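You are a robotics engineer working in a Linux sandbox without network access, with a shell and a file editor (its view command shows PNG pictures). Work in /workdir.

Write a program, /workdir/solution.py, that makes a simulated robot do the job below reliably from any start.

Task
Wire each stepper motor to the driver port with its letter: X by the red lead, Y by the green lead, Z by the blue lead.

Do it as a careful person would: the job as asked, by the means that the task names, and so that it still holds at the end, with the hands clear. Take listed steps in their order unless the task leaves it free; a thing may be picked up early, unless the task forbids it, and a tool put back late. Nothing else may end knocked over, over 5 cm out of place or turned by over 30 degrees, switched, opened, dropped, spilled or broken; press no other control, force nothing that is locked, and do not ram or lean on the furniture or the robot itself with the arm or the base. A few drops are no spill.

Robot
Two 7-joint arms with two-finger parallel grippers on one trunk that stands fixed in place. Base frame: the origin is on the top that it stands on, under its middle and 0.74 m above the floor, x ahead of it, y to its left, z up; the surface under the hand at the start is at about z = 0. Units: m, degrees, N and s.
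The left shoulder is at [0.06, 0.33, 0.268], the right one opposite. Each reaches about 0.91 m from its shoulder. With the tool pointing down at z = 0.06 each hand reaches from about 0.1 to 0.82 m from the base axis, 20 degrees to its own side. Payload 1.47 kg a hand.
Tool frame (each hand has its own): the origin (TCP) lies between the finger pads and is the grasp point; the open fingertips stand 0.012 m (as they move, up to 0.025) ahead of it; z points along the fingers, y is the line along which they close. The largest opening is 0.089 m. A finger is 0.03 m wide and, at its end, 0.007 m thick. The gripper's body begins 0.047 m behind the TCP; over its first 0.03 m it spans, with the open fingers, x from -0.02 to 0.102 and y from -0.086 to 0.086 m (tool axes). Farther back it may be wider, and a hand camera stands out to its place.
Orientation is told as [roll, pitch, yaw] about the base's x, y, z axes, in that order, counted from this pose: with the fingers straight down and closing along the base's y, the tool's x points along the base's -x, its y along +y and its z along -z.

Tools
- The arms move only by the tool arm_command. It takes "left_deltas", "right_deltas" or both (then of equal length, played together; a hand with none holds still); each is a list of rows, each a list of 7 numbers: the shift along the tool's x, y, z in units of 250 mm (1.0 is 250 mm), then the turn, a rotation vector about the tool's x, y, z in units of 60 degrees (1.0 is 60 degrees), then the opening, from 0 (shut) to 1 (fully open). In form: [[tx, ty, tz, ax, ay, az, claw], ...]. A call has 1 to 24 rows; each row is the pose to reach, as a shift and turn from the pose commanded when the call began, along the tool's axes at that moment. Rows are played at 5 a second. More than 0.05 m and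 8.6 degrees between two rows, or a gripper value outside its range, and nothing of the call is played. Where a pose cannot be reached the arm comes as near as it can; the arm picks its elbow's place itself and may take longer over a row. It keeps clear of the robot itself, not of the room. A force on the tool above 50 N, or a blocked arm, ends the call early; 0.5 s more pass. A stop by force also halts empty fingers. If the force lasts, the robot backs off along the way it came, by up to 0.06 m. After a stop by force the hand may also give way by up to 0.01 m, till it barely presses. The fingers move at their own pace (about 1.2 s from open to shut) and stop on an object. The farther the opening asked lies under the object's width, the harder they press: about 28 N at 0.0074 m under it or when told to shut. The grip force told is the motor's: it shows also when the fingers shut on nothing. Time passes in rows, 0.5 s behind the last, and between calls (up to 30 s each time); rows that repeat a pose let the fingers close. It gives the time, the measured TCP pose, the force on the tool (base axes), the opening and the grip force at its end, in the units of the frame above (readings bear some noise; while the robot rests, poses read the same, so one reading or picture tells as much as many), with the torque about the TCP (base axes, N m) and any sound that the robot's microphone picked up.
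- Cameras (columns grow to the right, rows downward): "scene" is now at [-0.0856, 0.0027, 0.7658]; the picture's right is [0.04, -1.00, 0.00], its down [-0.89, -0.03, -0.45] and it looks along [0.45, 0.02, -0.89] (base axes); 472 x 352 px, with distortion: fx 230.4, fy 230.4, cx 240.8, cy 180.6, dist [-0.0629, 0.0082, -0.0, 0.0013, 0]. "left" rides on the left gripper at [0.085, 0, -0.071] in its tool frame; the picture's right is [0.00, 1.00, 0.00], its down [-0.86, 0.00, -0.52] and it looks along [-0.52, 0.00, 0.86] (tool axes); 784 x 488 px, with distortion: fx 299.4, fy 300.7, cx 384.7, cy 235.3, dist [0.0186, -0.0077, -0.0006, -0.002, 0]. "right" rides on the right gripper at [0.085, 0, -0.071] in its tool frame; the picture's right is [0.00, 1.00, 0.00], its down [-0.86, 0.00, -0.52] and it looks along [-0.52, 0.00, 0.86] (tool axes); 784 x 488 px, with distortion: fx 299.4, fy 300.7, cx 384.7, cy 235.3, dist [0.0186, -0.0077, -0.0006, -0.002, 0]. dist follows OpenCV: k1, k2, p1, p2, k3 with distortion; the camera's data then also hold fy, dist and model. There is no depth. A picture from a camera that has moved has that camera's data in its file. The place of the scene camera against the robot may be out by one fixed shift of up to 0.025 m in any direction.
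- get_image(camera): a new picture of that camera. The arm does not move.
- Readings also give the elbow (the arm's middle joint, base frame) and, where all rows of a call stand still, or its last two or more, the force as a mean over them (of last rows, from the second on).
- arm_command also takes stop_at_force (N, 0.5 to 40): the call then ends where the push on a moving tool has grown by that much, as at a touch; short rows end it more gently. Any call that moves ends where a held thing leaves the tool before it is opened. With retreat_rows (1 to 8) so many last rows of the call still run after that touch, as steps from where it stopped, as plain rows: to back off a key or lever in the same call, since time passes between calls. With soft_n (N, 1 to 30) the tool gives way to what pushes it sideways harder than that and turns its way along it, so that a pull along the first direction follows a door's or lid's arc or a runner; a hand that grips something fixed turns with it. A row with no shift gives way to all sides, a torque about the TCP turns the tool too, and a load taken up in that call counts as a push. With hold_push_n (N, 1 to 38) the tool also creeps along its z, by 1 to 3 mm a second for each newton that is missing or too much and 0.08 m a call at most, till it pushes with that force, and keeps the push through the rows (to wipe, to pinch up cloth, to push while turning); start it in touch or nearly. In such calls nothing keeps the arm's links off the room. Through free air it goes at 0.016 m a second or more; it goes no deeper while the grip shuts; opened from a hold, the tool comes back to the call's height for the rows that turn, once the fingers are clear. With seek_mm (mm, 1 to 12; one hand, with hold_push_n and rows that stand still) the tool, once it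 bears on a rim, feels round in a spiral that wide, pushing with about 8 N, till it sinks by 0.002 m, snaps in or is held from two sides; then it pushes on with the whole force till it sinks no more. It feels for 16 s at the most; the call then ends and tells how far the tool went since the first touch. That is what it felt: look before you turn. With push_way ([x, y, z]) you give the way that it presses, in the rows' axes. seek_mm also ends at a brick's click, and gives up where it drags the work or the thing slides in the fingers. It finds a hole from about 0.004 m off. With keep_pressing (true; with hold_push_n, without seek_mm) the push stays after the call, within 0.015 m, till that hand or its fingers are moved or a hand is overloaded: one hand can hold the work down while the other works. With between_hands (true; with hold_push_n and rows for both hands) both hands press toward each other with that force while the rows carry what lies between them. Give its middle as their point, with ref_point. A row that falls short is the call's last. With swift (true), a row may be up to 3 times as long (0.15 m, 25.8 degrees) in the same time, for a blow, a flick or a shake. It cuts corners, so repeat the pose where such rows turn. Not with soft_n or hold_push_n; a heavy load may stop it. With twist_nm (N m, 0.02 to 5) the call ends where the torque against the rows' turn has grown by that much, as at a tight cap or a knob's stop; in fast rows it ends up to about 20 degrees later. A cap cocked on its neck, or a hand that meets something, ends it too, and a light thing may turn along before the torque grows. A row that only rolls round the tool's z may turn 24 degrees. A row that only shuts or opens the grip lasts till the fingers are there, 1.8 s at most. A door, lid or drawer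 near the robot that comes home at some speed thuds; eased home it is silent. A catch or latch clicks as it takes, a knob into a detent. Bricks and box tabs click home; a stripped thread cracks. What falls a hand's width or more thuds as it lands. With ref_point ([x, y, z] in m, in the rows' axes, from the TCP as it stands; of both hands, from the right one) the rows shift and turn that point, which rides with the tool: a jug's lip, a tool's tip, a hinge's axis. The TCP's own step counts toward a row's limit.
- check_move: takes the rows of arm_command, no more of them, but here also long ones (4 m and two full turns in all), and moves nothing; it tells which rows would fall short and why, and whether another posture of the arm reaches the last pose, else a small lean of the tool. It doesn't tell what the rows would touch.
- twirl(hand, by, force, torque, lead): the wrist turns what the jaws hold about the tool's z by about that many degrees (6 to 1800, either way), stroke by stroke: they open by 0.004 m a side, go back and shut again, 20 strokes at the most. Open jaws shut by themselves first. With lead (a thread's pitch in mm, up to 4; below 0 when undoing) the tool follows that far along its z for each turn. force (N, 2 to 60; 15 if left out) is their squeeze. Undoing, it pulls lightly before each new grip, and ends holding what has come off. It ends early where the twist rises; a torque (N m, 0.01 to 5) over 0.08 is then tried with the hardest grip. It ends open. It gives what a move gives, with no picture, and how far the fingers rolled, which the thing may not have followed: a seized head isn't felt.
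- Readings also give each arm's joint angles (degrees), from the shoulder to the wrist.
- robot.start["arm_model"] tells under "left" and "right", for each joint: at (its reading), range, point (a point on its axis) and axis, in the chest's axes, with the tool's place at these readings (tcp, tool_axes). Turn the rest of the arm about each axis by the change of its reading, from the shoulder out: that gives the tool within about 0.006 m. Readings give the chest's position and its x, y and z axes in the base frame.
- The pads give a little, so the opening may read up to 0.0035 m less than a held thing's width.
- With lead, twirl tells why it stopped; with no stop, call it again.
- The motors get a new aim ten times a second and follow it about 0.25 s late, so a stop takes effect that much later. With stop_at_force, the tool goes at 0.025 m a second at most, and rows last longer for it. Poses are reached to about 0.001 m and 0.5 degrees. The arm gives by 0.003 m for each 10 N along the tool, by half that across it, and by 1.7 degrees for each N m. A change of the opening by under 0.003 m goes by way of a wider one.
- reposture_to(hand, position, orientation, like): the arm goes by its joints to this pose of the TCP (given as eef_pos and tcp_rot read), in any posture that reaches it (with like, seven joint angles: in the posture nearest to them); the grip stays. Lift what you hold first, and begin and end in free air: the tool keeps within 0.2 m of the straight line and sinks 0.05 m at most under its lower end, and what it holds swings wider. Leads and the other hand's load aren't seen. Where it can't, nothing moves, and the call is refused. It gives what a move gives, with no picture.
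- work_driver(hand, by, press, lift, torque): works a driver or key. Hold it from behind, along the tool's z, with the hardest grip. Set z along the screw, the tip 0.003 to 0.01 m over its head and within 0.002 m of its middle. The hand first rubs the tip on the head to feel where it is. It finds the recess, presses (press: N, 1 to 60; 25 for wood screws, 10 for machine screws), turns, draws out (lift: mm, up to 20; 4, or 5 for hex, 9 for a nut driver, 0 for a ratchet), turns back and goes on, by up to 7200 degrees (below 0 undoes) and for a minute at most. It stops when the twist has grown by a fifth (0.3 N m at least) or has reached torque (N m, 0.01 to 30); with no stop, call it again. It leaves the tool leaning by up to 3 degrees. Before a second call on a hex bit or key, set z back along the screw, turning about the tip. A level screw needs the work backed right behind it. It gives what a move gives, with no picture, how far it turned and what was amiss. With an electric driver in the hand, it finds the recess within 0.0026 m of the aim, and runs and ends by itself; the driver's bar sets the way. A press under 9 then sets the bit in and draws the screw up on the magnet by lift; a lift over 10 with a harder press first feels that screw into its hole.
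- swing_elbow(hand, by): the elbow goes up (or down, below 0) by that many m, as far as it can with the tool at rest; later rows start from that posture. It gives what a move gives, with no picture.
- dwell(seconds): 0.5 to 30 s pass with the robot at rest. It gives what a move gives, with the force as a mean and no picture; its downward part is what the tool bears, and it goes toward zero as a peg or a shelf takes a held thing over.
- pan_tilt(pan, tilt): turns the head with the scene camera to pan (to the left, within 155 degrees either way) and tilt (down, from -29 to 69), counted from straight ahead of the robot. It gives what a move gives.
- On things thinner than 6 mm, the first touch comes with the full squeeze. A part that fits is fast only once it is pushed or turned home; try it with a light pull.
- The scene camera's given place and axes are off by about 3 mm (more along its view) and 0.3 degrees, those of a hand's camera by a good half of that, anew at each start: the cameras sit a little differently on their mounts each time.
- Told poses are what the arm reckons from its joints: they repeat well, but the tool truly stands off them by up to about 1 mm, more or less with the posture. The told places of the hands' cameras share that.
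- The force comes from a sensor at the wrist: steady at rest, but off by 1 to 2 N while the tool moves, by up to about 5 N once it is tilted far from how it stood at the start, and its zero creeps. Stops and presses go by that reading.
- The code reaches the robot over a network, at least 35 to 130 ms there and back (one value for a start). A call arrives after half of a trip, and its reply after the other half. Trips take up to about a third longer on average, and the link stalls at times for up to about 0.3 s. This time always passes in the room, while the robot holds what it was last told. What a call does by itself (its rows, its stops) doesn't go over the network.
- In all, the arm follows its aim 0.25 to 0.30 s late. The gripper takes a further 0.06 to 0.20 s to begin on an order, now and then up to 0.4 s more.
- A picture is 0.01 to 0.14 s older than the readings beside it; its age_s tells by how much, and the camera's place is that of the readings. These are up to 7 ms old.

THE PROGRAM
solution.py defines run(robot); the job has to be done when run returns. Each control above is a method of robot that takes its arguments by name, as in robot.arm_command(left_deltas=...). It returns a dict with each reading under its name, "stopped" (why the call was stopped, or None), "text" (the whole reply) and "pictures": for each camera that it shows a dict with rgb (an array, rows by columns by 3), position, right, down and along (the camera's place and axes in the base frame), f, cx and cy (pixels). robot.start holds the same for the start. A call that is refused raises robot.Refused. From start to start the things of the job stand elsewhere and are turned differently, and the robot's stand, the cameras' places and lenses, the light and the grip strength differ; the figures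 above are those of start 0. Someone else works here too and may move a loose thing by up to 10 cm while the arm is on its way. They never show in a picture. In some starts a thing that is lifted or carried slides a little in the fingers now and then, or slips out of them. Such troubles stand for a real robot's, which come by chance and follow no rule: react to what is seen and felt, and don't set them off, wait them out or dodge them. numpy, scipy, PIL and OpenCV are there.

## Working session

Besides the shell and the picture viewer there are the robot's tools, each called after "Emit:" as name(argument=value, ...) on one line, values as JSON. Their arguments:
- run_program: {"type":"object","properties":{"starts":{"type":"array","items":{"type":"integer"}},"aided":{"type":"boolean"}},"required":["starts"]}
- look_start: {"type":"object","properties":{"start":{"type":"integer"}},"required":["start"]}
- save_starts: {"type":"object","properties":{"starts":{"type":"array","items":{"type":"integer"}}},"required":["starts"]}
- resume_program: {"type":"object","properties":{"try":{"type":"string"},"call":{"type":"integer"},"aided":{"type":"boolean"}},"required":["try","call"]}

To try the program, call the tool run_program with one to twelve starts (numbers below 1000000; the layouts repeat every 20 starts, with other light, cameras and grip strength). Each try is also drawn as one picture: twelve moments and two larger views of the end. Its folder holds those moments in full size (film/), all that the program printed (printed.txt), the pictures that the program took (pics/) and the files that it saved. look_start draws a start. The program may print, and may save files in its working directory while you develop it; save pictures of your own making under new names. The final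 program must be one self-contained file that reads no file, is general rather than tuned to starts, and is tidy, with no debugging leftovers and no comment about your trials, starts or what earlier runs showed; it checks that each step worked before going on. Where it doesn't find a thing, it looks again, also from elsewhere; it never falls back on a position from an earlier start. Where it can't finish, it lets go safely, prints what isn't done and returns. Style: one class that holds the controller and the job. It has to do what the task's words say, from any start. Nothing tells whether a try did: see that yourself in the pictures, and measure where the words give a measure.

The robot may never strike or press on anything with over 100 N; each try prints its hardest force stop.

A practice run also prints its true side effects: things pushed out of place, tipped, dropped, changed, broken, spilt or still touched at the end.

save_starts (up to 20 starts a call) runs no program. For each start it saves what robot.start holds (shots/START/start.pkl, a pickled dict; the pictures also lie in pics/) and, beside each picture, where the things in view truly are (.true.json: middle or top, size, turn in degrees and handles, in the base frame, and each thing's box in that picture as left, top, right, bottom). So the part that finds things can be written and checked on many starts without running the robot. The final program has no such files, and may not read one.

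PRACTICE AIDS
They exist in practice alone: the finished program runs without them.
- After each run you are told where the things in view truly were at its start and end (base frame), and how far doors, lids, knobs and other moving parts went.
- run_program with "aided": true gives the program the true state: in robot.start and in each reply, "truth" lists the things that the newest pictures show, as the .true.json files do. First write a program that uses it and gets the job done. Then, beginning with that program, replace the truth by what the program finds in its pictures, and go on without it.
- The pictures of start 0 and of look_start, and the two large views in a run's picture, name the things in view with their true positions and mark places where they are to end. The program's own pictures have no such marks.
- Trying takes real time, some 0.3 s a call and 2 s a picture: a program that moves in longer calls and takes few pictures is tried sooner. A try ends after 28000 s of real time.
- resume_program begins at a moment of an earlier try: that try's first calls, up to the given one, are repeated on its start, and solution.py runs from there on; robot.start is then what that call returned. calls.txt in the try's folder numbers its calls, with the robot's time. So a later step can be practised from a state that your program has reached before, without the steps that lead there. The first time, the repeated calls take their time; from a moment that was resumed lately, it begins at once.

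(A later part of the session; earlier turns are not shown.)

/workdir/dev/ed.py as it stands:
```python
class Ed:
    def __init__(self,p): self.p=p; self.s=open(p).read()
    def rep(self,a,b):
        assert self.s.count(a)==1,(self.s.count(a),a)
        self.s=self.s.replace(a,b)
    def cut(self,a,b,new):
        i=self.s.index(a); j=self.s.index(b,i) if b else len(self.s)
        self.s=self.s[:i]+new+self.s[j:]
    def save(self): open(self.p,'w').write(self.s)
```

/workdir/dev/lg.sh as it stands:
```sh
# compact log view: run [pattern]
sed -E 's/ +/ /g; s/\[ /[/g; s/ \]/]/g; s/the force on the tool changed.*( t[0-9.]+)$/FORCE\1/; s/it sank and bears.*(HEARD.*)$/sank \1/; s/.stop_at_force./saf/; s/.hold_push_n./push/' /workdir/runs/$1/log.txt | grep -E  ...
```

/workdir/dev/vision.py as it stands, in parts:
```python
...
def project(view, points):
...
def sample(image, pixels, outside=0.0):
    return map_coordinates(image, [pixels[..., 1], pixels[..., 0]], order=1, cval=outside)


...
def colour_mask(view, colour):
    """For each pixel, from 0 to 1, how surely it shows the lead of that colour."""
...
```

```bash
cd /workdir; cat dev/vision.py
```

```text
import contextlib
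import itertools
import math
from types import SimpleNamespace

import cv2
import numpy as np
from scipy.ndimage import map_coordinates
from scipy.optimize import least_squares
from scipy.spatial.transform import Rotation

UP = np.array([0.0, 0.0, 1.0])
DOWNWARD = np.diag([-1.0, 1.0, -1.0])


def unit(v):
    return v / np.linalg.norm(v, axis=-1, keepdims=True)


def turn(vector):
    return cv2.Rodrigues(np.asarray(vector, float))[0]


def tool_axes(yaw, pitch=0.0, roll=0.0):
    return Rotation.from_euler("xyz", [roll, pitch, yaw], degrees=True).as_matrix() @ DOWNWARD


def make_view(picture, shift=0.0):
    u, _, vt = np.linalg.svd(np.array([picture["right"], picture["down"], picture["along"]]).T)
    lens = np.array([[picture["f"], 0, picture["cx"]], [0, picture.get("fy", picture["f"]), picture["cy"]], [0, 0, 1]])
    rgb = np.asarray(picture["rgb"], np.float32)
    return SimpleNamespace(rgb=rgb, grey=rgb.mean(axis=2), at=np.array(picture["position"]) + shift, axes=u @ vt,
                           lens=lens, dist=np.array(picture.get("dist", [0.0] * 5), float), masks={})


def project(view, points):
    local = (np.asarray(points, float) - view.at) @ view.axes
    depth = np.maximum(local[..., 2], 1e-3)
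    x, y = np.clip(local[..., 0] / depth, -1.8, 1.8), np.clip(local[..., 1] / depth, -1.3, 1.3)
    k1, k2, p1, p2, k3 = view.dist
    r2 = x * x + y * y
    gain = 1 + r2 * (k1 + r2 * (k2 + r2 * k3))
    u = x * gain + 2 * p1 * x * y + p2 * (r2 + 2 * x * x)
    v = y * gain + p1 * (r2 + 2 * y * y) + 2 * p2 * x * y
    return np.stack([view.lens[0, 0] * u + view.lens[0, 2], view.lens[1, 1] * v + view.lens[1, 2]], axis=-1)


def sample(image, pixels, outside=0.0):
    return map_coordinates(image, [pixels[..., 1], pixels[..., 0]], order=1, cval=outside)


STROKES = {
    "X": [[(-5.3, -2.2), (5.3, 2.2)], [(-5.3, 2.2), (5.3, -2.2)]],
    "Y": [[(-5.3, -2.2), (1.0, 0.0), (-5.3, 2.2)], [(1.0, 0.0), (5.3, 0.0)]],
    "Z": [[(-5.3, -1.8), (-5.3, 1.9), (5.3, -1.9), (5.3, 1.9)]],
    "E": [[(-5.3, 1.8), (-5.3, -1.6), (5.3, -1.6), (5.3, 1.8)], [(0.0, -1.6), (0.0, 1.2)]],
}
BOXES = {
    "motor": SimpleNamespace(letters="XYZ", pitch=0.126, top=0.0385, label=0.0153, setback=0.023),
    "driver": SimpleNamespace(letters="XYZE", pitch=0.042, top=0.0345, label=0.0165, setback=0.0294),
}


def level(yaw):
    """The level unit vectors ahead and to the left for a yaw in degrees."""
    c, s = np.cos(np.radians(yaw)), np.sin(np.radians(yaw))
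    return np.array([c, s, 0.0]), np.array([-s, c, 0.0])


def top_view(view, centre, yaw, half, cell):
    """The picture redrawn on the level plane through centre, and the place of each of its cells."""
    ahead, left = level(yaw)
    rows, columns = (np.arange(-round(h / cell), round(h / cell) + 1) * cell for h in half)
    places = centre + rows[:, None, None] * ahead + columns[None, :, None] * left
    pixels = project(view, places).astype(np.float32)
    return cv2.remap(view.rgb, pixels[..., 0], pixels[..., 1], cv2.INTER_LINEAR), places


def label_pattern(letter, size, cell, yaw=0.0):
    """A light square with a dark letter on a dark ground, as a top view shows it."""
    fine, count = 8, 2 * round(0.0105 / cell) + 1
    canvas = np.zeros((count * fine, count * fine), np.uint8)
    spin = turn([0, 0, np.radians(yaw)])[:2, :2]

    def pixels(points):
        return np.int32(np.round((np.array(points) @ spin.T * size / 16.5 / cell * fine + (count * fine - 1) / 2)[:, ::-1]))

    cv2.fillPoly(canvas, [pixels([(-8.25, -8.25), (-8.25, 8.25), (8.25, 8.25), (8.25, -8.25)])], 255)
    cv2.polylines(canvas, [pixels(s) for s in STROKES[letter]], False, 0, round(0.13 * size / cell * fine))
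    small = cv2.resize(canvas.astype(np.float32), (count, count), interpolation=cv2.INTER_AREA)
    return cv2.GaussianBlur(small, (0, 0), 0.0005 / cell)


def likeness(image, pattern):
    return np.pad(cv2.matchTemplate(image, pattern, cv2.TM_CCOEFF_NORMED), [(size // 2,) * 2 for size in pattern.shape])


def find_label(view, box, place, yaw, reach=0.005):
    """The label within reach of place: its middle, how well it matches, and how like each letter it is."""
    cell = 0.0005
    image, places = top_view(view, place, yaw, (reach + 0.011,) * 2, cell)
    red = np.ascontiguousarray(image[..., 0])
    patterns = {letter: label_pattern(letter, box.label, cell) for letter in box.letters}
    score = np.max([likeness(red, pattern) for pattern in patterns.values()], axis=0)
    i, j = np.unravel_index(np.argmax(score), score.shape)
    if score[i, j] <= 0:
        return SimpleNamespace(place=place, score=0.0, letters=dict.fromkeys(box.letters, 0.0))
    shift = [(c - a) / (2 * (2 * b - a - c) + 1e-9) for a, b, c in (score[i - 1:i + 2, j], score[i, j - 1:j + 2])]
    letters = {letter: float(likeness(red, pattern[8:-8, 11:-11])[i - 1:i + 2, j - 1:j + 2].max())
               for letter, pattern in patterns.items()}
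    return SimpleNamespace(place=places[i, j] + cell * np.dot(shift, level(yaw)), score=float(score[i, j]), letters=letters)


def find_row(view, box):
    """The row of labels on the rig or on the driver: its yaw and the place of each letter, or None."""
    cell, count = 0.001, len(box.letters)
    image, places = top_view(view, np.array([0.27, 0.06, box.top]), 0.0, (0.21, 0.33), cell)
    red = image[..., 0] + np.random.default_rng(0).normal(0, 1, image.shape[:2]).astype(np.float32)
    slots = (np.arange(count) - (count - 1) / 2) * box.pitch
    best = (0.0,)
    for coarse in range(-27, 28, 9):
        score = np.max([likeness(red, label_pattern(c, box.label, cell, coarse)) for c in box.letters], axis=0)
        score = cv2.dilate(np.maximum(score, 0) ** 2, np.ones((3, 3)))
        for yaw in np.arange(coarse - 4.0, coarse + 5.0):
            steps = np.round(slots[:, None] * level(yaw)[1][:2] / cell).astype(int)
            total = sum(np.roll(score, -step, axis=(0, 1)) for step in steps)
            if total.max() > best[0]:
                best = (total.max(), yaw, places[np.unravel_index(np.argmax(total), total.shape)])
    if len(best) == 1:
        return None
    _, yaw, middle = best
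    labels = [find_label(view, box, middle + slot * level(yaw)[1], yaw) for slot in slots]
    scores = np.array([label.score for label in labels])
    readings = sorted((sum(label.letters[c] for label, c in zip(labels, order)), order)
                      for order in itertools.permutations(box.letters))
    if np.sum(scores > 0.72) < count - 1 or readings[-1][0] - readings[-2][0] < 0.04:
        return None
    along, middle = np.polyfit(slots, [label.place for label in labels], 1, w=np.maximum(scores - 0.65, 1e-3))
    if abs(np.linalg.norm(along) - 1) > 0.03:
        return None
    return SimpleNamespace(yaw=np.degrees(np.arctan2(-along[0], along[1])), middle=middle, score=scores.mean(),
                           labels={c: middle + slot * along for c, slot in zip(readings[-1][1], slots)})


def finger_outline(gap):
    """Points on the outline of the open fingers in the tool frame, and beside each a point just outside."""
    edges = [((0.015, 0.0032, 0.011), (0.015, 0.006, 0.011), (0, 0, 1)),
             ((0.011, 0.0, 0.0109), (-0.009, 0.0, 0.0109), (0, -1, 1)),
             ((-0.0144, 0.0, 0.008), (-0.0144, 0.0, -0.008), (-1, -1, 0)),
             ((0.015, 0.0077, 0.0105), (0.015, 0.0077, 0.001), (1, 1, 0))]
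    ends = np.array([[a, b] for a, b, _ in edges]) + [0, gap / 2, 0]
    outward = np.array([o for *_, o in edges], float)
    return np.concatenate([ends, ends * [1, -1, 1]]), np.concatenate([outward, outward * [1, -1, 1]])


def camera_shift(picture, place, axes, gap):
    """How far the hand's camera truly sits off its told place, in tool axes, judged by the open fingers."""
    view = make_view(picture)
    image = cv2.GaussianBlur(view.grey, (0, 0), 0.6)
    ends, outward = finger_outline(gap)
    points = np.linspace(ends[:, 0], ends[:, 1], 8, axis=1)

    def pixels(local, shift):
        return project(view, place + (local - shift) @ axes.T)

    tangent = unit(pixels(ends[:, 1], 0) - pixels(ends[:, 0], 0))
    normal = tangent[:, ::-1] * [1, -1]
    normal *= np.sign(np.sum(normal * (pixels(ends[:, 0] + 1e-3 * outward, 0) - pixels(ends[:, 0], 0)), axis=1))[:, None]
    shift = np.zeros(3)
    for reach in (14.0, 5.0, 2.5):
        steps = np.arange(-reach - 1, reach + 1.01, 0.1)
        start = pixels(points, shift)
        profile = sample(image, start[:, :, None] + steps[:, None] * normal[:, None, None]).mean(axis=1)
        rise = profile[:, 20:] - profile[:, :-20]
        if reach > 3:
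            rise /= profile[:, :-20] + 20
        offset = steps[10:-10][np.argmax(rise, axis=1)]

        def misfit(trial):
            return np.einsum("epi,ei->e", pixels(points, trial) - start, normal) / 8 - offset

        fit = least_squares(misfit, shift, loss="soft_l1", f_scale=0.5, x_scale=1e-3)
        shift = fit.x
    return shift, fit.fun


def block(back, front, wide, high):
    return np.array(list(itertools.product((back, front), (-wide / 2, wide / 2), (-high / 2, high / 2))))


def sleeve(*rings):
    around = np.linspace(0, 2 * np.pi, 8, endpoint=False)
    return np.array([[at, radius * np.cos(a), radius * np.sin(a)] for at, radius in rings for a in around])


# A plug's frame lies in the front face of its body: x toward the metal tip, y across its wide side.
BODY = block(-0.023, 0.0, 0.0146, 0.0126)
TIP = block(0.0, 0.0135, 0.012, 0.008)
RELIEF = sleeve((-0.023, 0.0056), (-0.034, 0.0031))
CORD = sleeve((-0.034, 0.0025), (-0.046, 0.0025))


def plug_axes(way, facing):
    """The axes of a plug that points along way and turns its broad face toward facing."""
    across = unit(np.cross(facing, way))
    return np.column_stack([way, across, np.cross(way, across)])


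def colour_mask(view, colour):
    """For each pixel, from 0 to 1, how surely it shows the lead of that colour."""
    if colour not in view.masks:
        red, green, blue = cv2.GaussianBlur(view.rgb, (0, 0), 0.6).transpose(2, 0, 1)
        excess = {"red": 0.45 * np.minimum(red - 2 * green + blue, red - blue),
                  "green": green - np.maximum(red, blue),
                  "blue": blue - green - 0.5 * np.abs(green - red)}[colour]
        view.masks[colour] = np.clip((excess / (red + green + blue + 12) - 0.035) / 0.06, 0, 1)
    return view.masks[colour]


def outline_distance(corners, pixels):
    """The signed distance of pixels from the convex outline of the corners, below 0 inside."""
    hull = corners[cv2.convexHull(corners.astype(np.float32), returnPoints=False)[:, 0]]
    normals = unit(np.roll(hull, -1, axis=0) - hull + 1e-9)[:, ::-1] * [1, -1]
    return np.max(normals @ pixels.T - np.sum(normals * hull, axis=1)[:, None], axis=0)


def plug_distance(view, place, axes, pixels):
    body, relief, cord, tip = (outline_distance(project(view, place + part @ axes.T), pixels)
                               for part in (BODY, RELIEF, CORD, TIP))
    if (view.at - place) @ axes[:, 0] > 0:
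        body = np.maximum(body, -tip)
    return np.min([body, relief, cord], axis=0)


def fit_plug(views, colour, place, axes, margin=7):
    """Shifts and turns a plug till its outline matches the colour in all views."""
    windows = []
    for view in views:
        corners = project(view, place + np.vstack([BODY, RELIEF[:8]]) @ axes.T)
        region = np.zeros(view.grey.shape, np.uint8)
        cv2.fillConvexPoly(region, cv2.convexHull(np.int32(corners)), 1)
        rows, columns = np.nonzero(cv2.dilate(region, np.ones((2 * margin + 1,) * 2, np.uint8)))
        windows.append((view, np.column_stack([columns, rows]).astype(float), colour_mask(view, colour)[rows, columns]))
    middle = place - 0.0115 * axes[:, 0]

    def pose(change):
        turned = axes @ turn(change[3:6] / 10)
        return middle + change[:3] / 1000 + 0.0115 * turned[:, 0], turned

    def misfit(change, blur):
        swell, offsets = change[6], change[7:].reshape(-1, 2)
        return np.concatenate([np.clip(0.5 - (plug_distance(view, *pose(change), pixels + offset) - swell) / blur, 0, 1) - seen
                               for (view, pixels, seen), offset in zip(windows, offsets)]
                              + [0.01 * change[:6], [3 * swell], 1.5 * offsets.ravel()])

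    change = np.full(7 + 2 * len(views), 0.1)
    for blur in (4.0, 2.0):
        fit = least_squares(misfit, change, args=(blur,), method="lm", max_nfev=12 * len(change), ftol=1e-3)
        change = fit.x
    place, axes = pose(change)
    return SimpleNamespace(place=place, axes=axes, misfit=2 * fit.cost / (1 + sum(seen.sum() for *_, seen in windows)))


def held_plug_shift(view, colour, place, axes):
    """How far a held plug's back face shows beyond its expected place, toward the fingertips; None if it doesn't show."""
    steps = np.arange(-0.02, 0.016, 0.0001)
    lines = [[(-0.023, side, -0.0056 - step) for step in steps] for side in (-0.0055, 0.0055)]
    seen = sample(colour_mask(view, colour), project(view, place + np.array(lines) @ axes.T)).min(axis=0)
    edge = np.convolve(seen, np.repeat([-1 / 60, 0, 1 / 60], [60, 1, 60]), "same")
    return steps[np.argmax(edge)] if edge.max() > 0.7 else None


def thick_spots(views, colour, low, high):
    """Places between the corners low and high at which the lead is as thick as a plug in all views."""
    depths = [cv2.distanceTransform(np.uint8(colour_mask(v, colour) > 0.5), cv2.DIST_L2, 5) for v in views]
    first = views[0]
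    rows, columns = np.nonzero((depths[0] >= 2.5) & (depths[0] >= cv2.dilate(depths[0], np.ones((3, 3))) - 0.5))
    if not len(rows):
        return []
    pixels = np.column_stack([columns, rows]).astype(float)[::1 + len(rows) // 1500]
    flat = cv2.undistortPoints(pixels[:, None], first.lens, first.dist)[:, 0]
    rays = np.column_stack([flat, np.ones(len(flat))]) @ first.axes.T
    points = (first.at + rays[:, None] * np.arange(0.08, 0.6, 0.002)[:, None]).reshape(-1, 3)
    points = points[np.all((points > low) & (points < high), axis=1)]
    radii = np.array([sample(d, project(v, points)) * ((points - v.at) @ v.axes[:, 2]) / v.lens[0, 0]
                      for v, d in zip(views, depths)])
    radius = np.where(radii.max(axis=0) < 0.014, radii.min(axis=0), 0)
    spots = []
    while len(spots) < 5 and radius.max(initial=0) > 0.0046:
        near = np.linalg.norm(points - points[np.argmax(radius)], axis=1) < 0.022
        spots.append(points[near & (radius > 0.85 * radius.max())].mean(axis=0))
        radius[near] = 0
    return spots


def find_plugs(views, colour, low, high, limit=0.12):
    """The poses of the plugs of that colour between the corners low and high, the best match first."""
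    ways = unit(np.random.default_rng(0).normal(size=(1500, 3)))
    steps = np.array([-22, -18, -10, -7, 7, 10, 14, 18, 22, 26, 30]) / 1000
    plugs = []
    for spot in thick_spots(views, colour, low, high):
        points = spot - ways[:, None] * steps[:, None]
        seen = np.mean([sample(colour_mask(v, colour), project(v, points)) for v in views], axis=0)
        score = seen @ np.where(steps < -0.015, -1.0, 1.0)
        guesses = []
        for _ in range(3):
            near = ways @ ways[np.argmax(score)] > 0.6
            way = unit(ways[near & (score > score.max() - 0.15)].mean(axis=0))
            guesses.append(fit_plug(views, colour, spot + 0.0115 * way, plug_axes(way, UP + [0.01, 0, 0])))
            score[near] = -9
            if guesses[-1].misfit < 0.05:
                break
        rough = min(guesses, key=lambda plug: plug.misfit)
        fits = [fit_plug(views, colour, rough.place, rough.axes @ turn([roll, 0, 0]), 4) for roll in np.radians([0, 45, 90, 135])]
        plugs.append(min(fits, key=lambda plug: plug.misfit))
    plugs.sort(key=lambda plug: plug.misfit)
    return [(plug.place, plug.axes) for i, plug in enumerate(plugs)
            if plug.misfit < limit and all(np.linalg.norm(plug.place - better.place) > 0.026 for better in plugs[:i])]
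```

```bash
cd /workdir; sed -n 345,362p dev/job.py; cat dev/t29.py; cat dev/lib.py; cat dev/t23.py; ls runs | tail -30; ls runs/022_start104 | head -80
```

```text
        self.move({hand: way[1]}, 0.025)

    def present(self, hand, plug):
        """Turns and shifts the holding hand till the hanging plug shows this hand a broad face."""
        holder, options = other(hand), []
        spot = catch_spot(hand)
        spot[2] = np.clip(plug[0][2], spot[2] - 0.01, spot[2] + 0.02)
        for spin, sign in itertools.product(range(-100, 101, 10), (1, -1)):
            change = turn(np.radians(spin) * UP)
            motion = spot - change @ plug[0], change
            hold, offered = compose(motion, self.pose(holder)), compose(motion, (plug[0], plug[1] * [1, sign, sign]))
            grasp, tipped = air_grasp(offered)
            stray = np.degrees(np.arccos(np.clip(grasp[1][:, 2] @ station(hand, "catch")[1][:, 2], -1, 1)))
            if stray < 50:
                way = [backed(grasp, *offset) for offset in AIR_VIEWS] + [grasp]
                spare = min(self.spare(holder, [hold]), self.spare(hand, way))
                steep = max(-grasp[1][2, 2] - 0.5, 0)
                if spare > 0:
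exec(open('dev/lib.py').read())
ims=[]
for run,n in (('022_start104',63),('022_start104',64),('022_start104',71),('022_start107',79),('022_start107',80),('022_start107',87),('022_start110',64),('022_start110',78)):
    v=load(run,n); h=v.hand; place,axes=compose(v.r['poses'][h],v.r['grips'][h])
    steps=np.arange(-0.02,0.016,0.001)
    lines=np.array([[(-0.023,side,-0.0056-s) for s in steps] for side in (-0.0055,0.0055)])
    px=project(v,place+lines@axes.T)
    print(run,n,h,held_plug_shift(v,'red',place,axes))
    for row in sample(colour_mask(v,'red'),px): print('  ',''.join(str(int(x*9.99)) for x in row))
    im=crop(v,place-0.023*axes[:,0],half=50,k=3); mk=crop(v,place-0.023*axes[:,0],half=50,k=3,mask='red')
    c=project(v,place-0.023*axes[:,0])
    for p in px.reshape(-1,2)[::2]: cv2.circle(im,tuple(np.int32((p-c+50)*3)),1,(0,255,255),-1)
    ims+=[im,mk]
sheet(ims,6)
import pickle,glob,sys,time,json,re
exec(open('dev/vision.py').read()); exec(open('dev/arm.py').read()); exec(open('dev/job.py').read())
np.set_printoptions(precision=1,suppress=True,linewidth=200)
def load(run,n):
    r=pickle.load(open(glob.glob(f'runs/{run}/{n:03d}_*.pkl')[0],'rb'))
    h,p=list(r['pictures'].items())[0]; s=r['state']
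    r['poses']={k:(np.array(s[k+'_eef_pos']),tool_axes(*s[k+'_tcp_rot'][::-1])) for k in HANDS}
    v=make_view(p,r['poses'][h][1]@r['shift'][h]); v.r=r; v.hand=h
    return v
def crop(v,place,axes=None,half=45,k=4,mask=None,parts=None):
    c=project(v,place-(0 if axes is None else 0.011*axes[:,0]))
    M=np.array([[k,0,k*(half-c[0])],[0,k,k*(half-c[1])]])
    src=v.rgb[:,:,::-1] if mask is None else np.dstack([colour_mask(v,mask)*255]*3)
    im=np.ascontiguousarray(np.uint8(np.clip(cv2.warpAffine(np.ascontiguousarray(src),M,(2*half*k,)*2,flags=cv2.INTER_CUBIC),0,255)))
    if axes is not None:
        for part in parts or (BODY,TIP,RELIEF):
            q=(project(v,place+part@axes.T)-c+half)*k
            cv2.polylines(im,[np.int32(cv2.convexHull(q.astype(np.float32))*8)],True,(0,255,255),1,cv2.LINE_AA,3)
    return im
def sheet(ims,cols,out='view/a.png'):
    ims=list(ims)
    while len(ims)%cols: ims.append(ims[0]*0)
    cv2.imwrite(out,np.vstack([np.hstack(ims[i:i+cols]) for i in range(0,len(ims),cols)]))
def tplugs(v,colour): return [t for t in v.r.get('truth') or [] if t['name']==colour+' plug']
import re,glob,sys
for d in sorted(glob.glob(f'runs/{sys.argv[1]}_*')):
    print('==',d[5:])
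    out=[]; first=False
    L=open(d+'/log.txt').read().split('\n')
    for i,l in enumerate(L):
        l=re.sub(r' +',' ',l).replace('[ ','[')
        m=re.match(r'(\d+) (\S+) (?:\S+ )?([lr]) \[([^\]]*)\] \[([^\]]*)\] F\[([^\]]*)\] g([\d.]+)',l)
        if m and m[2]=='pick>close_on>set_fingers': out.append(f'\n PICK {m[1]} {m[3]} {m[7]}')
        if m and m[2]=='catch>hang': hang=m[5].split()[1]; first=True
        if m and m[2].endswith('straighten>set_fingers'): out.append(f'pinch{m[1]}(g{m[7]})'); first=True
        if l.startswith(' true') and first:
            t=re.findall(r", (-?[\d.]+)\)",l); out.append(f"[tilt {chr(44).join(t)}]"); first=False
        if m and m[2]=='catch>close_on>set_fingers': out.append(f'C{m[1]}{m[3]}({m[5]}) g{m[7]}')
        if l.startswith('!!!!'): out.append('!'+l[14:].replace('the ','')[:26])
        if 'HEARD snap' in l: out.append('SNAP')
    print(' '.join(out))
019_start106
019_start107
019_start108
019_start109
019_start110
019_start111
020_start100
020_start101
020_start102
020_start103
020_start104
020_start105
020_start106
020_start107
020_start108
020_start109
020_start110
020_start111
021_start100
021_start101
021_start102
021_start110
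022_start100
022_start101
022_start102
022_start103
022_start104
022_start105
022_start107
022_start110
001_survey_r.pkl
002_survey_l.pkl
003_pick_l.pkl
004_pick_l.pkl
005_pick_l.pkl
006_catch_r.pkl
007_catch_r.pkl
008_catch_r.pkl
009_catch_r.pkl
010_catch_r.pkl
011_catch_l.pkl
012_catch_l.pkl
013_catch_l.pkl
014_catch_l.pkl
015_catch_l.pkl
016_insert_r.pkl
017_insert_l.pkl
018_insert_r.pkl
019_insert_r.pkl
020_insert_l.pkl
021_insert_l.pkl
022_survey_r.pkl
023_survey_l.pkl
024_pick_r.pkl
025_pick_r.pkl
026_pick_r.pkl
027_catch_l.pkl
028_catch_l.pkl
029_catch_l.pkl
030_catch_l.pkl
031_catch_l.pkl
032_catch_l.pkl
033_catch_l.pkl
034_catch_l.pkl
035_catch_l.pkl
036_catch_l.pkl
037_catch_r.pkl
038_catch_r.pkl
039_catch_r.pkl
040_catch_r.pkl
041_catch_r.pkl
042_insert_r.pkl
043_insert_l.pkl
044_insert_r.pkl
045_insert_r.pkl
046_insert_l.pkl
047_insert_l.pkl
048_survey_r.pkl
049_survey_l.pkl
050_pick_r.pkl
051_pick_r.pkl
052_pick_r.pkl
053_catch_l.pkl
054_catch_l.pkl
055_catch_l.pkl
056_catch_l.pkl
057_catch_l.pkl
058_catch_r.pkl
059_catch_r.pkl
060_catch_r.pkl
061_catch_r.pkl
062_catch_r.pkl
063_insert_r.pkl
064_insert_l.pkl
065_catch_r.pkl
066_catch_r.pkl
067_catch_r.pkl
068_catch_r.pkl
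069_catch_r.pkl
070_insert_r.pkl
071_insert_l.pkl
calls.txt
film
film.png
log.txt
pics
printed.txt
solution.py
```

```bash
cd /workdir; sed -n 298,322p dev/job.py; python3 dev/t23.py 022
```

```text
            distances.append(np.min(np.max(np.abs(local) - half, axis=1)))
        return min(distances)

    def nearest_plug(self, views, place, reach, limit=0.12):
        """The pose of the lead's plug that is nearest to place, from all views or else from any two of them."""
        for some in [views, *itertools.combinations(views[::-1], 2)]:
            if plugs := find_plugs(some, LEADS[self.letter], place - reach, place + reach, limit):
                return min(plugs, key=lambda plug: np.linalg.norm(plug[0] - place))
        raise RuntimeError(f"the {LEADS[self.letter]} plug is not where it was expected")

    # Taking a lead

    def pick(self, views):
        """Picks one plug of the loose lead off the desk and lifts it."""
        options = []
        for plug, hand, sign in itertools.product(find_plugs(views, LEADS[self.letter], *DESK)[:2], HANDS, (1, -1)):
            grasp = desk_grasp(plug, sign * plug[1][:, 0])
            way = [shifted(grasp, 0.28 * UP), grasp, shifted(grasp, 0.32 * UP)]
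            room = self.clearance(grasp)
            for onward in ways_up(hand, compose(inverse(grasp), plug)) + [[]] if room > 0.002 else ():
                if (spare := spare_along(self.arms[hand], way + onward)) > 0:
                    score = min(spare, 20) / (1 if onward else 6) + 4 * sign + 600 * min(room, 0.025)
                    options.append((score, hand, plug, way + onward))
        if not options:
            raise RuntimeError(f"no {LEADS[self.letter]} plug lies free")
== 022_start100

 PICK 33 l 15.2 [tilt 33] C75r(112 77 61) g14.8 [tilt 19] C127l(44 67 92) g15.2 !a plug sits badly in finge !a plug slipped out of fing [tilt 16] C189l(38 68 90) g14.8 [tilt 36] C244r(113 73 57) g14.8 SNAP !a move was stopped. [tilt 27] C343l(86 78 144) g14.8 SNAP SNAP 
 PICK 430 l 14.8 [tilt 8] C474r(21 62 -29) g14.8 !a plug slipped out of fing !a pose is out of reach. [tilt 8] C527l(-16 59 32) g14.8 !a move was stopped. ! red lead is not in motor' ! red lead is not in driver ! blue lead is not in motor ! blue lead is not in drive
== 022_start101

 PICK 33 l 15.2 [tilt 6] C75r(-18 64 -67) g15.2 [tilt 8] C126l(20 61 78) g15.2 SNAP SNAP 
 PICK 205 r 14.8 [tilt 30] C256l(-55 51 -3) g15.2 [tilt 10] C310r(-18 58 -60) g15.2 SNAP !a move was stopped. !a move was stopped. !a move was stopped. !a move was stopped. !a move was stopped. !fingers missed plug. ! red lead is not in motor' ! red lead is not in driver ! green lead is not in driv
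== 022_start102

 PICK 34 l 15.0 [tilt 6] C76r(-18 64 -65) g15.0 [tilt 8] C126l(18 60 74) g14.7 SNAP SNAP 
 PICK 210 l 14.7 [tilt 6] C250r(-18 64 -67) g14.7 [tilt 9] C300l(17 60 73) g14.7 SNAP SNAP 
 PICK 382 l 15.0 [tilt 7] C425r(-19 64 -66) g15.0 [tilt 8] C477l(16 60 74) g15.0 SNAP SNAP ! motors are wired.
== 022_start103

 PICK 34 l 15.2 [tilt 6] C76r(-19 64 -66) g14.8 [tilt 9] C126l(18 61 72) g14.8 SNAP SNAP 
 PICK 204 r 15.2 [tilt 8] C254l(-16 62 31) g15.2 !a plug slipped out of fing [tilt 7] C291l(-16 63 31) g14.8 [tilt 7] C346r(16 60 -32) g14.8 SNAP SNAP 
 PICK 423 r 15.2 [tilt 11] C465l(23 63 67) g14.8 [tilt 26] C522r(45 52 43) g14.8 SNAP SNAP ! motors are wired.
== 022_start104

 PICK 33 l 15.1 [tilt 29] C73r(-53 51 -112) g15.1 [tilt 15] C124l(-30 57 11) g15.1 SNAP SNAP 
 PICK 203 r 15.1 [tilt 6] C251l(18 63 63) g15.1 !a plug slipped out of fing [tilt 7] C287l(18 63 68) g15.1 [tilt 9] C342r(-15 59 -68) g15.1 SNAP SNAP 
 PICK 422 r 15.1 [tilt 1] C466l(1 64 49) g15.1 !a plug slipped out of fing !a move was stopped. [tilt 14] C514r(30 58 -16) g14.8 !a plug sits badly in finge [tilt 14] C579r(32 58 -20) g14.8 !a plug sits badly in finge !a plug slipped out of fing ! red lead is not in motor' ! red lead is not in driver
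== 022_start105

 PICK 32 l 15.2 [tilt 24] C77r(-49 56 -95) g14.8 [tilt 38] C130l(-59 43 -9) g15.2 SNAP !a move was stopped. !a move was stopped. !a move was stopped. !a move was stopped. !a move was stopped. !fingers missed plug. ! red lead is not in motor' ! red lead is not in driver ! green lead is not in moto ! green lead is not in driv ! blue lead is not in drive
== 022_start107

 PICK 33 l 15.2 [tilt 3] C77r(-7 65 -51) g15.2 [tilt 17] C129l(-32 55 12) g15.2 SNAP SNAP 
 PICK 210 r 15.2 [tilt 9] C256l(-14 62 24) g15.2 [tilt 24] C308r(-42 53 -55) g14.9 [tilt 23] C358r(-36 54 -96) g14.9 SNAP [tilt 19] C452l(23 83 75) g14.9 SNAP SNAP 
 PICK 537 r 15.2 [tilt 3] C583l(-7 64 48) g14.9 [tilt 13] C634r(23 57 -15) g14.9 !a plug slipped out of fing [tilt 12] C688r(30 61 -23) g15.2 !a plug sits badly in finge [tilt 14] C751r(32 62 -17) g15.2 !a plug sits badly in finge [tilt 13] C812r(28 61 -13) g15.2 !a plug sits badly in finge [tilt 12] C877r(33 63 -18) g15.2 SNAP SNAP ! motors are wired.
== 022_start110

 PICK 33 l 15.2 !a plug slipped out of fing 
 PICK 68 l 15.2 [tilt 11] C110r(-24 62 -79) g15.2 [tilt 25] C168l(-45 53 -39) g14.8 SNAP SNAP 
 PICK 248 r 15.2 [tilt 8] C290l(16 62 80) g14.8 [tilt 9] C346r(-15 59 -77) g14.8 SNAP SNAP 
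 PICK 424 r 15.2 [tilt 7] C468l(-15 62 27) g14.8 [tilt 7] C524r(17 60 -30) g15.2 !a plug sits badly in finge [tilt 9] C585r(17 59 -28) g15.2 !a plug slipped out of fing [tilt 22] C646l(-62 75 -24) g15.2 !a plug sits badly in finge [tilt 37] C714r(80 53 47) g15.2 SNAP SNAP ! motors are wired.
```

```bash
cd /workdir; cp dev/job.py dev/job_v5.py; cat > /tmp/e.py <<'EOF'
exec(open('dev/ed.py').read())
e=Ed('dev/vision.py')
e.rep("seen = sample(colour_mask(view, colour), project(view, place + np.array(lines) @ axes.T)).min(axis=0)",
      "seen = sample(colour_mask(view, colour), project(view, place + np.array(lines) @ axes.T)).min(axis=0) > 0.35")
e.save()
EOF
python3 /tmp/e.py; python3 dev/t29.py; sh dev/lg.sh 022_start101 'insert|!!!!' 230 | sed -n 28,60p
```

```text
022_start104 63 right -0.0008000000000001166
   004300399988899988980000000000000000
   000100099977666666696000000000000049
022_start104 64 left 0.00039999999999987615
   000059999999999999999000000000000000
   003998889999999999999000000000000000
022_start104 71 left 0.0012999999999998707
   000035999999999999999700000000000000
   005999999999999999999800000000000000
022_start107 79 right 0.00019999999999987736
   000010189999899987686000000000000000
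   000010069998777656789000000000000000
022_start107 80 left -0.0012000000000001142
   004333996445677788920000000000000000
   026655998777999756920000000000000000
022_start107 87 left 0.0004999999999998755
   002556789965456787799000000000000000
   000445459989877876679000000000000000
022_start110 64 left 0.0009999999999998725
   000246799999999989999500000000000000
   000798989999999999999400000000000000
022_start110 78 left -0.000400000000000119
   000000599999898877790000000000000000
   000002499876777776680000000000000000
177 insert l [364. 83.5 179.8] [0 65 26] F[0.3 -0.3 0.] g26.0 j[-40 50 69 108 7 89 -120] s47 t277.1
322 insert>approach r [360.5 -65.7 149.6] [1 65 -24] F[0.5 0.1 -0.1] g14.8 j[-37 55 67 108 4 85 -119] s50 | l [360.9 124.6 149.8] [0 65 40] F[-0.1 0.7 0.4] g14.8 j[-59 55 75 122 3 76 -115] s53 {saf: 7} t479.5
323 insert>approach PIC 37 right
324 insert>approach PIC 38 left
326 insert r [202.9 -42.9 123.3] [0 66 0] F[0.6 -0.1 0.1] g14.8 j[-27 54 71 124 -1 81 -122] s51 {saf: 7} t487.2
327 insert PIC 39 right
329 insert>push_home r [205.3 -42.3 90.] [0 65 0] F[0.8 -0.3 0.3] g14.8 j[-24 57 66 123 -4 79 -123] s51 {saf: 8} t489.3
331 insert>push_home r [205.2 -42.6 74.6] [0 66 -1] F[1.1 0.5 -1.4] g14.8 j[-23 59 64 122 -5 78 -124] s51 {saf: 5} stopped in row 11 (right hand): FORCE t492.1
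332 insert>push_home>press r [205.2 -42.4 68.7] [0 66 0] F[3. -2.4 15.7] g14.8 j[-22 59 63 122 -5 78 -124] s52 {push: 16} HEARD snap t494.3
333 insert>open_and_back_off>let_go>set_fingers r [205.2 -42.4 68.7] [0 66 0] F[0.7 -0.3 0.3] g26.0 j[-22 59 63 122 -5 78 -124] s52 t496.1
335 insert>open_and_back_off r [250. -42.9 84.5] [0 66 0] F[0.6 -0.3 0.6] g26.0 j[-21 60 63 113 -5 85 -125] s51 t497.6
337 insert r [355.8 -59. 177.7] [-5 64 -28] F[-4. 11.2 -10.9] g26.0 j[-36 51 69 107 6 88 -116] s48 HEARD pop t499.5
339 insert>approach r [356. -126.5 151.8] [-5 63 -41] F[-0.9 4.5 -3.1] g26.0 j[-53 46 70 121 8 80 -120] s43 | l [363. 52.4 153.2] [0 65 28] F[1.4 -4.3 3.3] g15.2 j[-39 60 72 110 0 81 -113] s56 {saf: 7} stopped in row 4 (left hand)
!!!! Setback: a move was stopped.
341 insert>approach r [356.4 -137. 149.] [-5 63 -42] F[-0.9 4.6 -2.5] g26.0 j[-56 45 70 122 8 79 -121] s43 | l [363.9 41.7 155.1] [-1 65 26] F[1. -3.5 2.9] g15.2 j[-37 61 72 107 0 82 -113] s56 {saf: 7} stopped in row 1 (right hand
!!!! Setback: a move was stopped.
343 insert>approach r [357.3 -140.4 149.] [-5 63 -43] F[-0.6 4.6 -2.5] g26.0 j[-56 45 70 122 8 79 -121] s43 | l [363.6 38. 156.3] [-1 65 25] F[1.4 -4. 2.9] g15.2 j[-36 61 72 107 0 82 -113] s56 {saf: 7} stopped in row 1 (right hand
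!!!! Setback: a move was stopped.
345 insert>approach r [357.4 -140.2 149.] [-4 63 -42] F[-0.6 4.8 -2.6] g26.0 j[-57 45 70 122 8 79 -122] s43 | l [363.3 37. 155.8] [-2 65 25] F[1.2 -3.4 2.7] g15.2 j[-36 61 71 107 0 82 -113] s57 {saf: 7} stopped in row 1 (left hand
!!!! Setback: a move was stopped.
347 insert>approach r [357.8 -140.5 148.9] [-4 64 -42] F[-0.6 4.1 -2.8] g26.0 j[-57 46 70 122 8 79 -122] s43 | l [363.7 36.7 157.2] [-1 65 25] F[1. -3.7 2.9] g15.2 j[-36 61 72 107 0 82 -113] s56 {saf: 7} stopped in row 1 (left han
!!!! Setback: a move was stopped.
!!!! Setback: the fingers missed the plug.
!!!! Not done: the red lead is not in the motor's X port.
!!!! Not done: the red lead is not in the driver's X port.
!!!! Not done: the green lead is not in the driver's Y port.
```

```bash
cd /workdir; cat dev/pk.py; ls runs/022_start101/*.pkl | tail -12; python3 dev/pk.py view/a.png 3 0.6 runs/022_start101/03[789]_*.pkl runs/022_start105/01[678]_*.pkl
```

```text
import sys,cv2,numpy as np,pickle
out=sys.argv[1]; cols=int(sys.argv[2]); k=float(sys.argv[3]); ims=[]
for f in sys.argv[4:]:
    r=pickle.load(open(f,'rb')); p=list(r['pictures'].values())[0]
    im=np.ascontiguousarray(cv2.resize(p['rgb'],None,fx=k,fy=k,interpolation=cv2.INTER_AREA)[:,:,::-1])
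    cv2.putText(im,f[5:-4],(5,15),0,0.5,(0,255,255),1); ims.append(im)
while len(ims)%cols: ims.append(ims[0]*0)
cv2.imwrite(out,np.vstack([np.hstack(ims[i:i+cols]) for i in range(0,len(ims),cols)]))
runs/022_start101/031_catch_l.pkl
runs/022_start101/032_catch_r.pkl
runs/022_start101/033_catch_r.pkl
runs/022_start101/034_catch_r.pkl
runs/022_start101/035_catch_r.pkl
runs/022_start101/036_catch_r.pkl
runs/022_start101/037_insert_r.pkl
runs/022_start101/038_insert_l.pkl
runs/022_start101/039_insert_r.pkl
runs/022_start101/040_unplug_r.pkl
runs/022_start101/041_unplug_l.pkl
runs/022_start101/042_unplug_l.pkl
```

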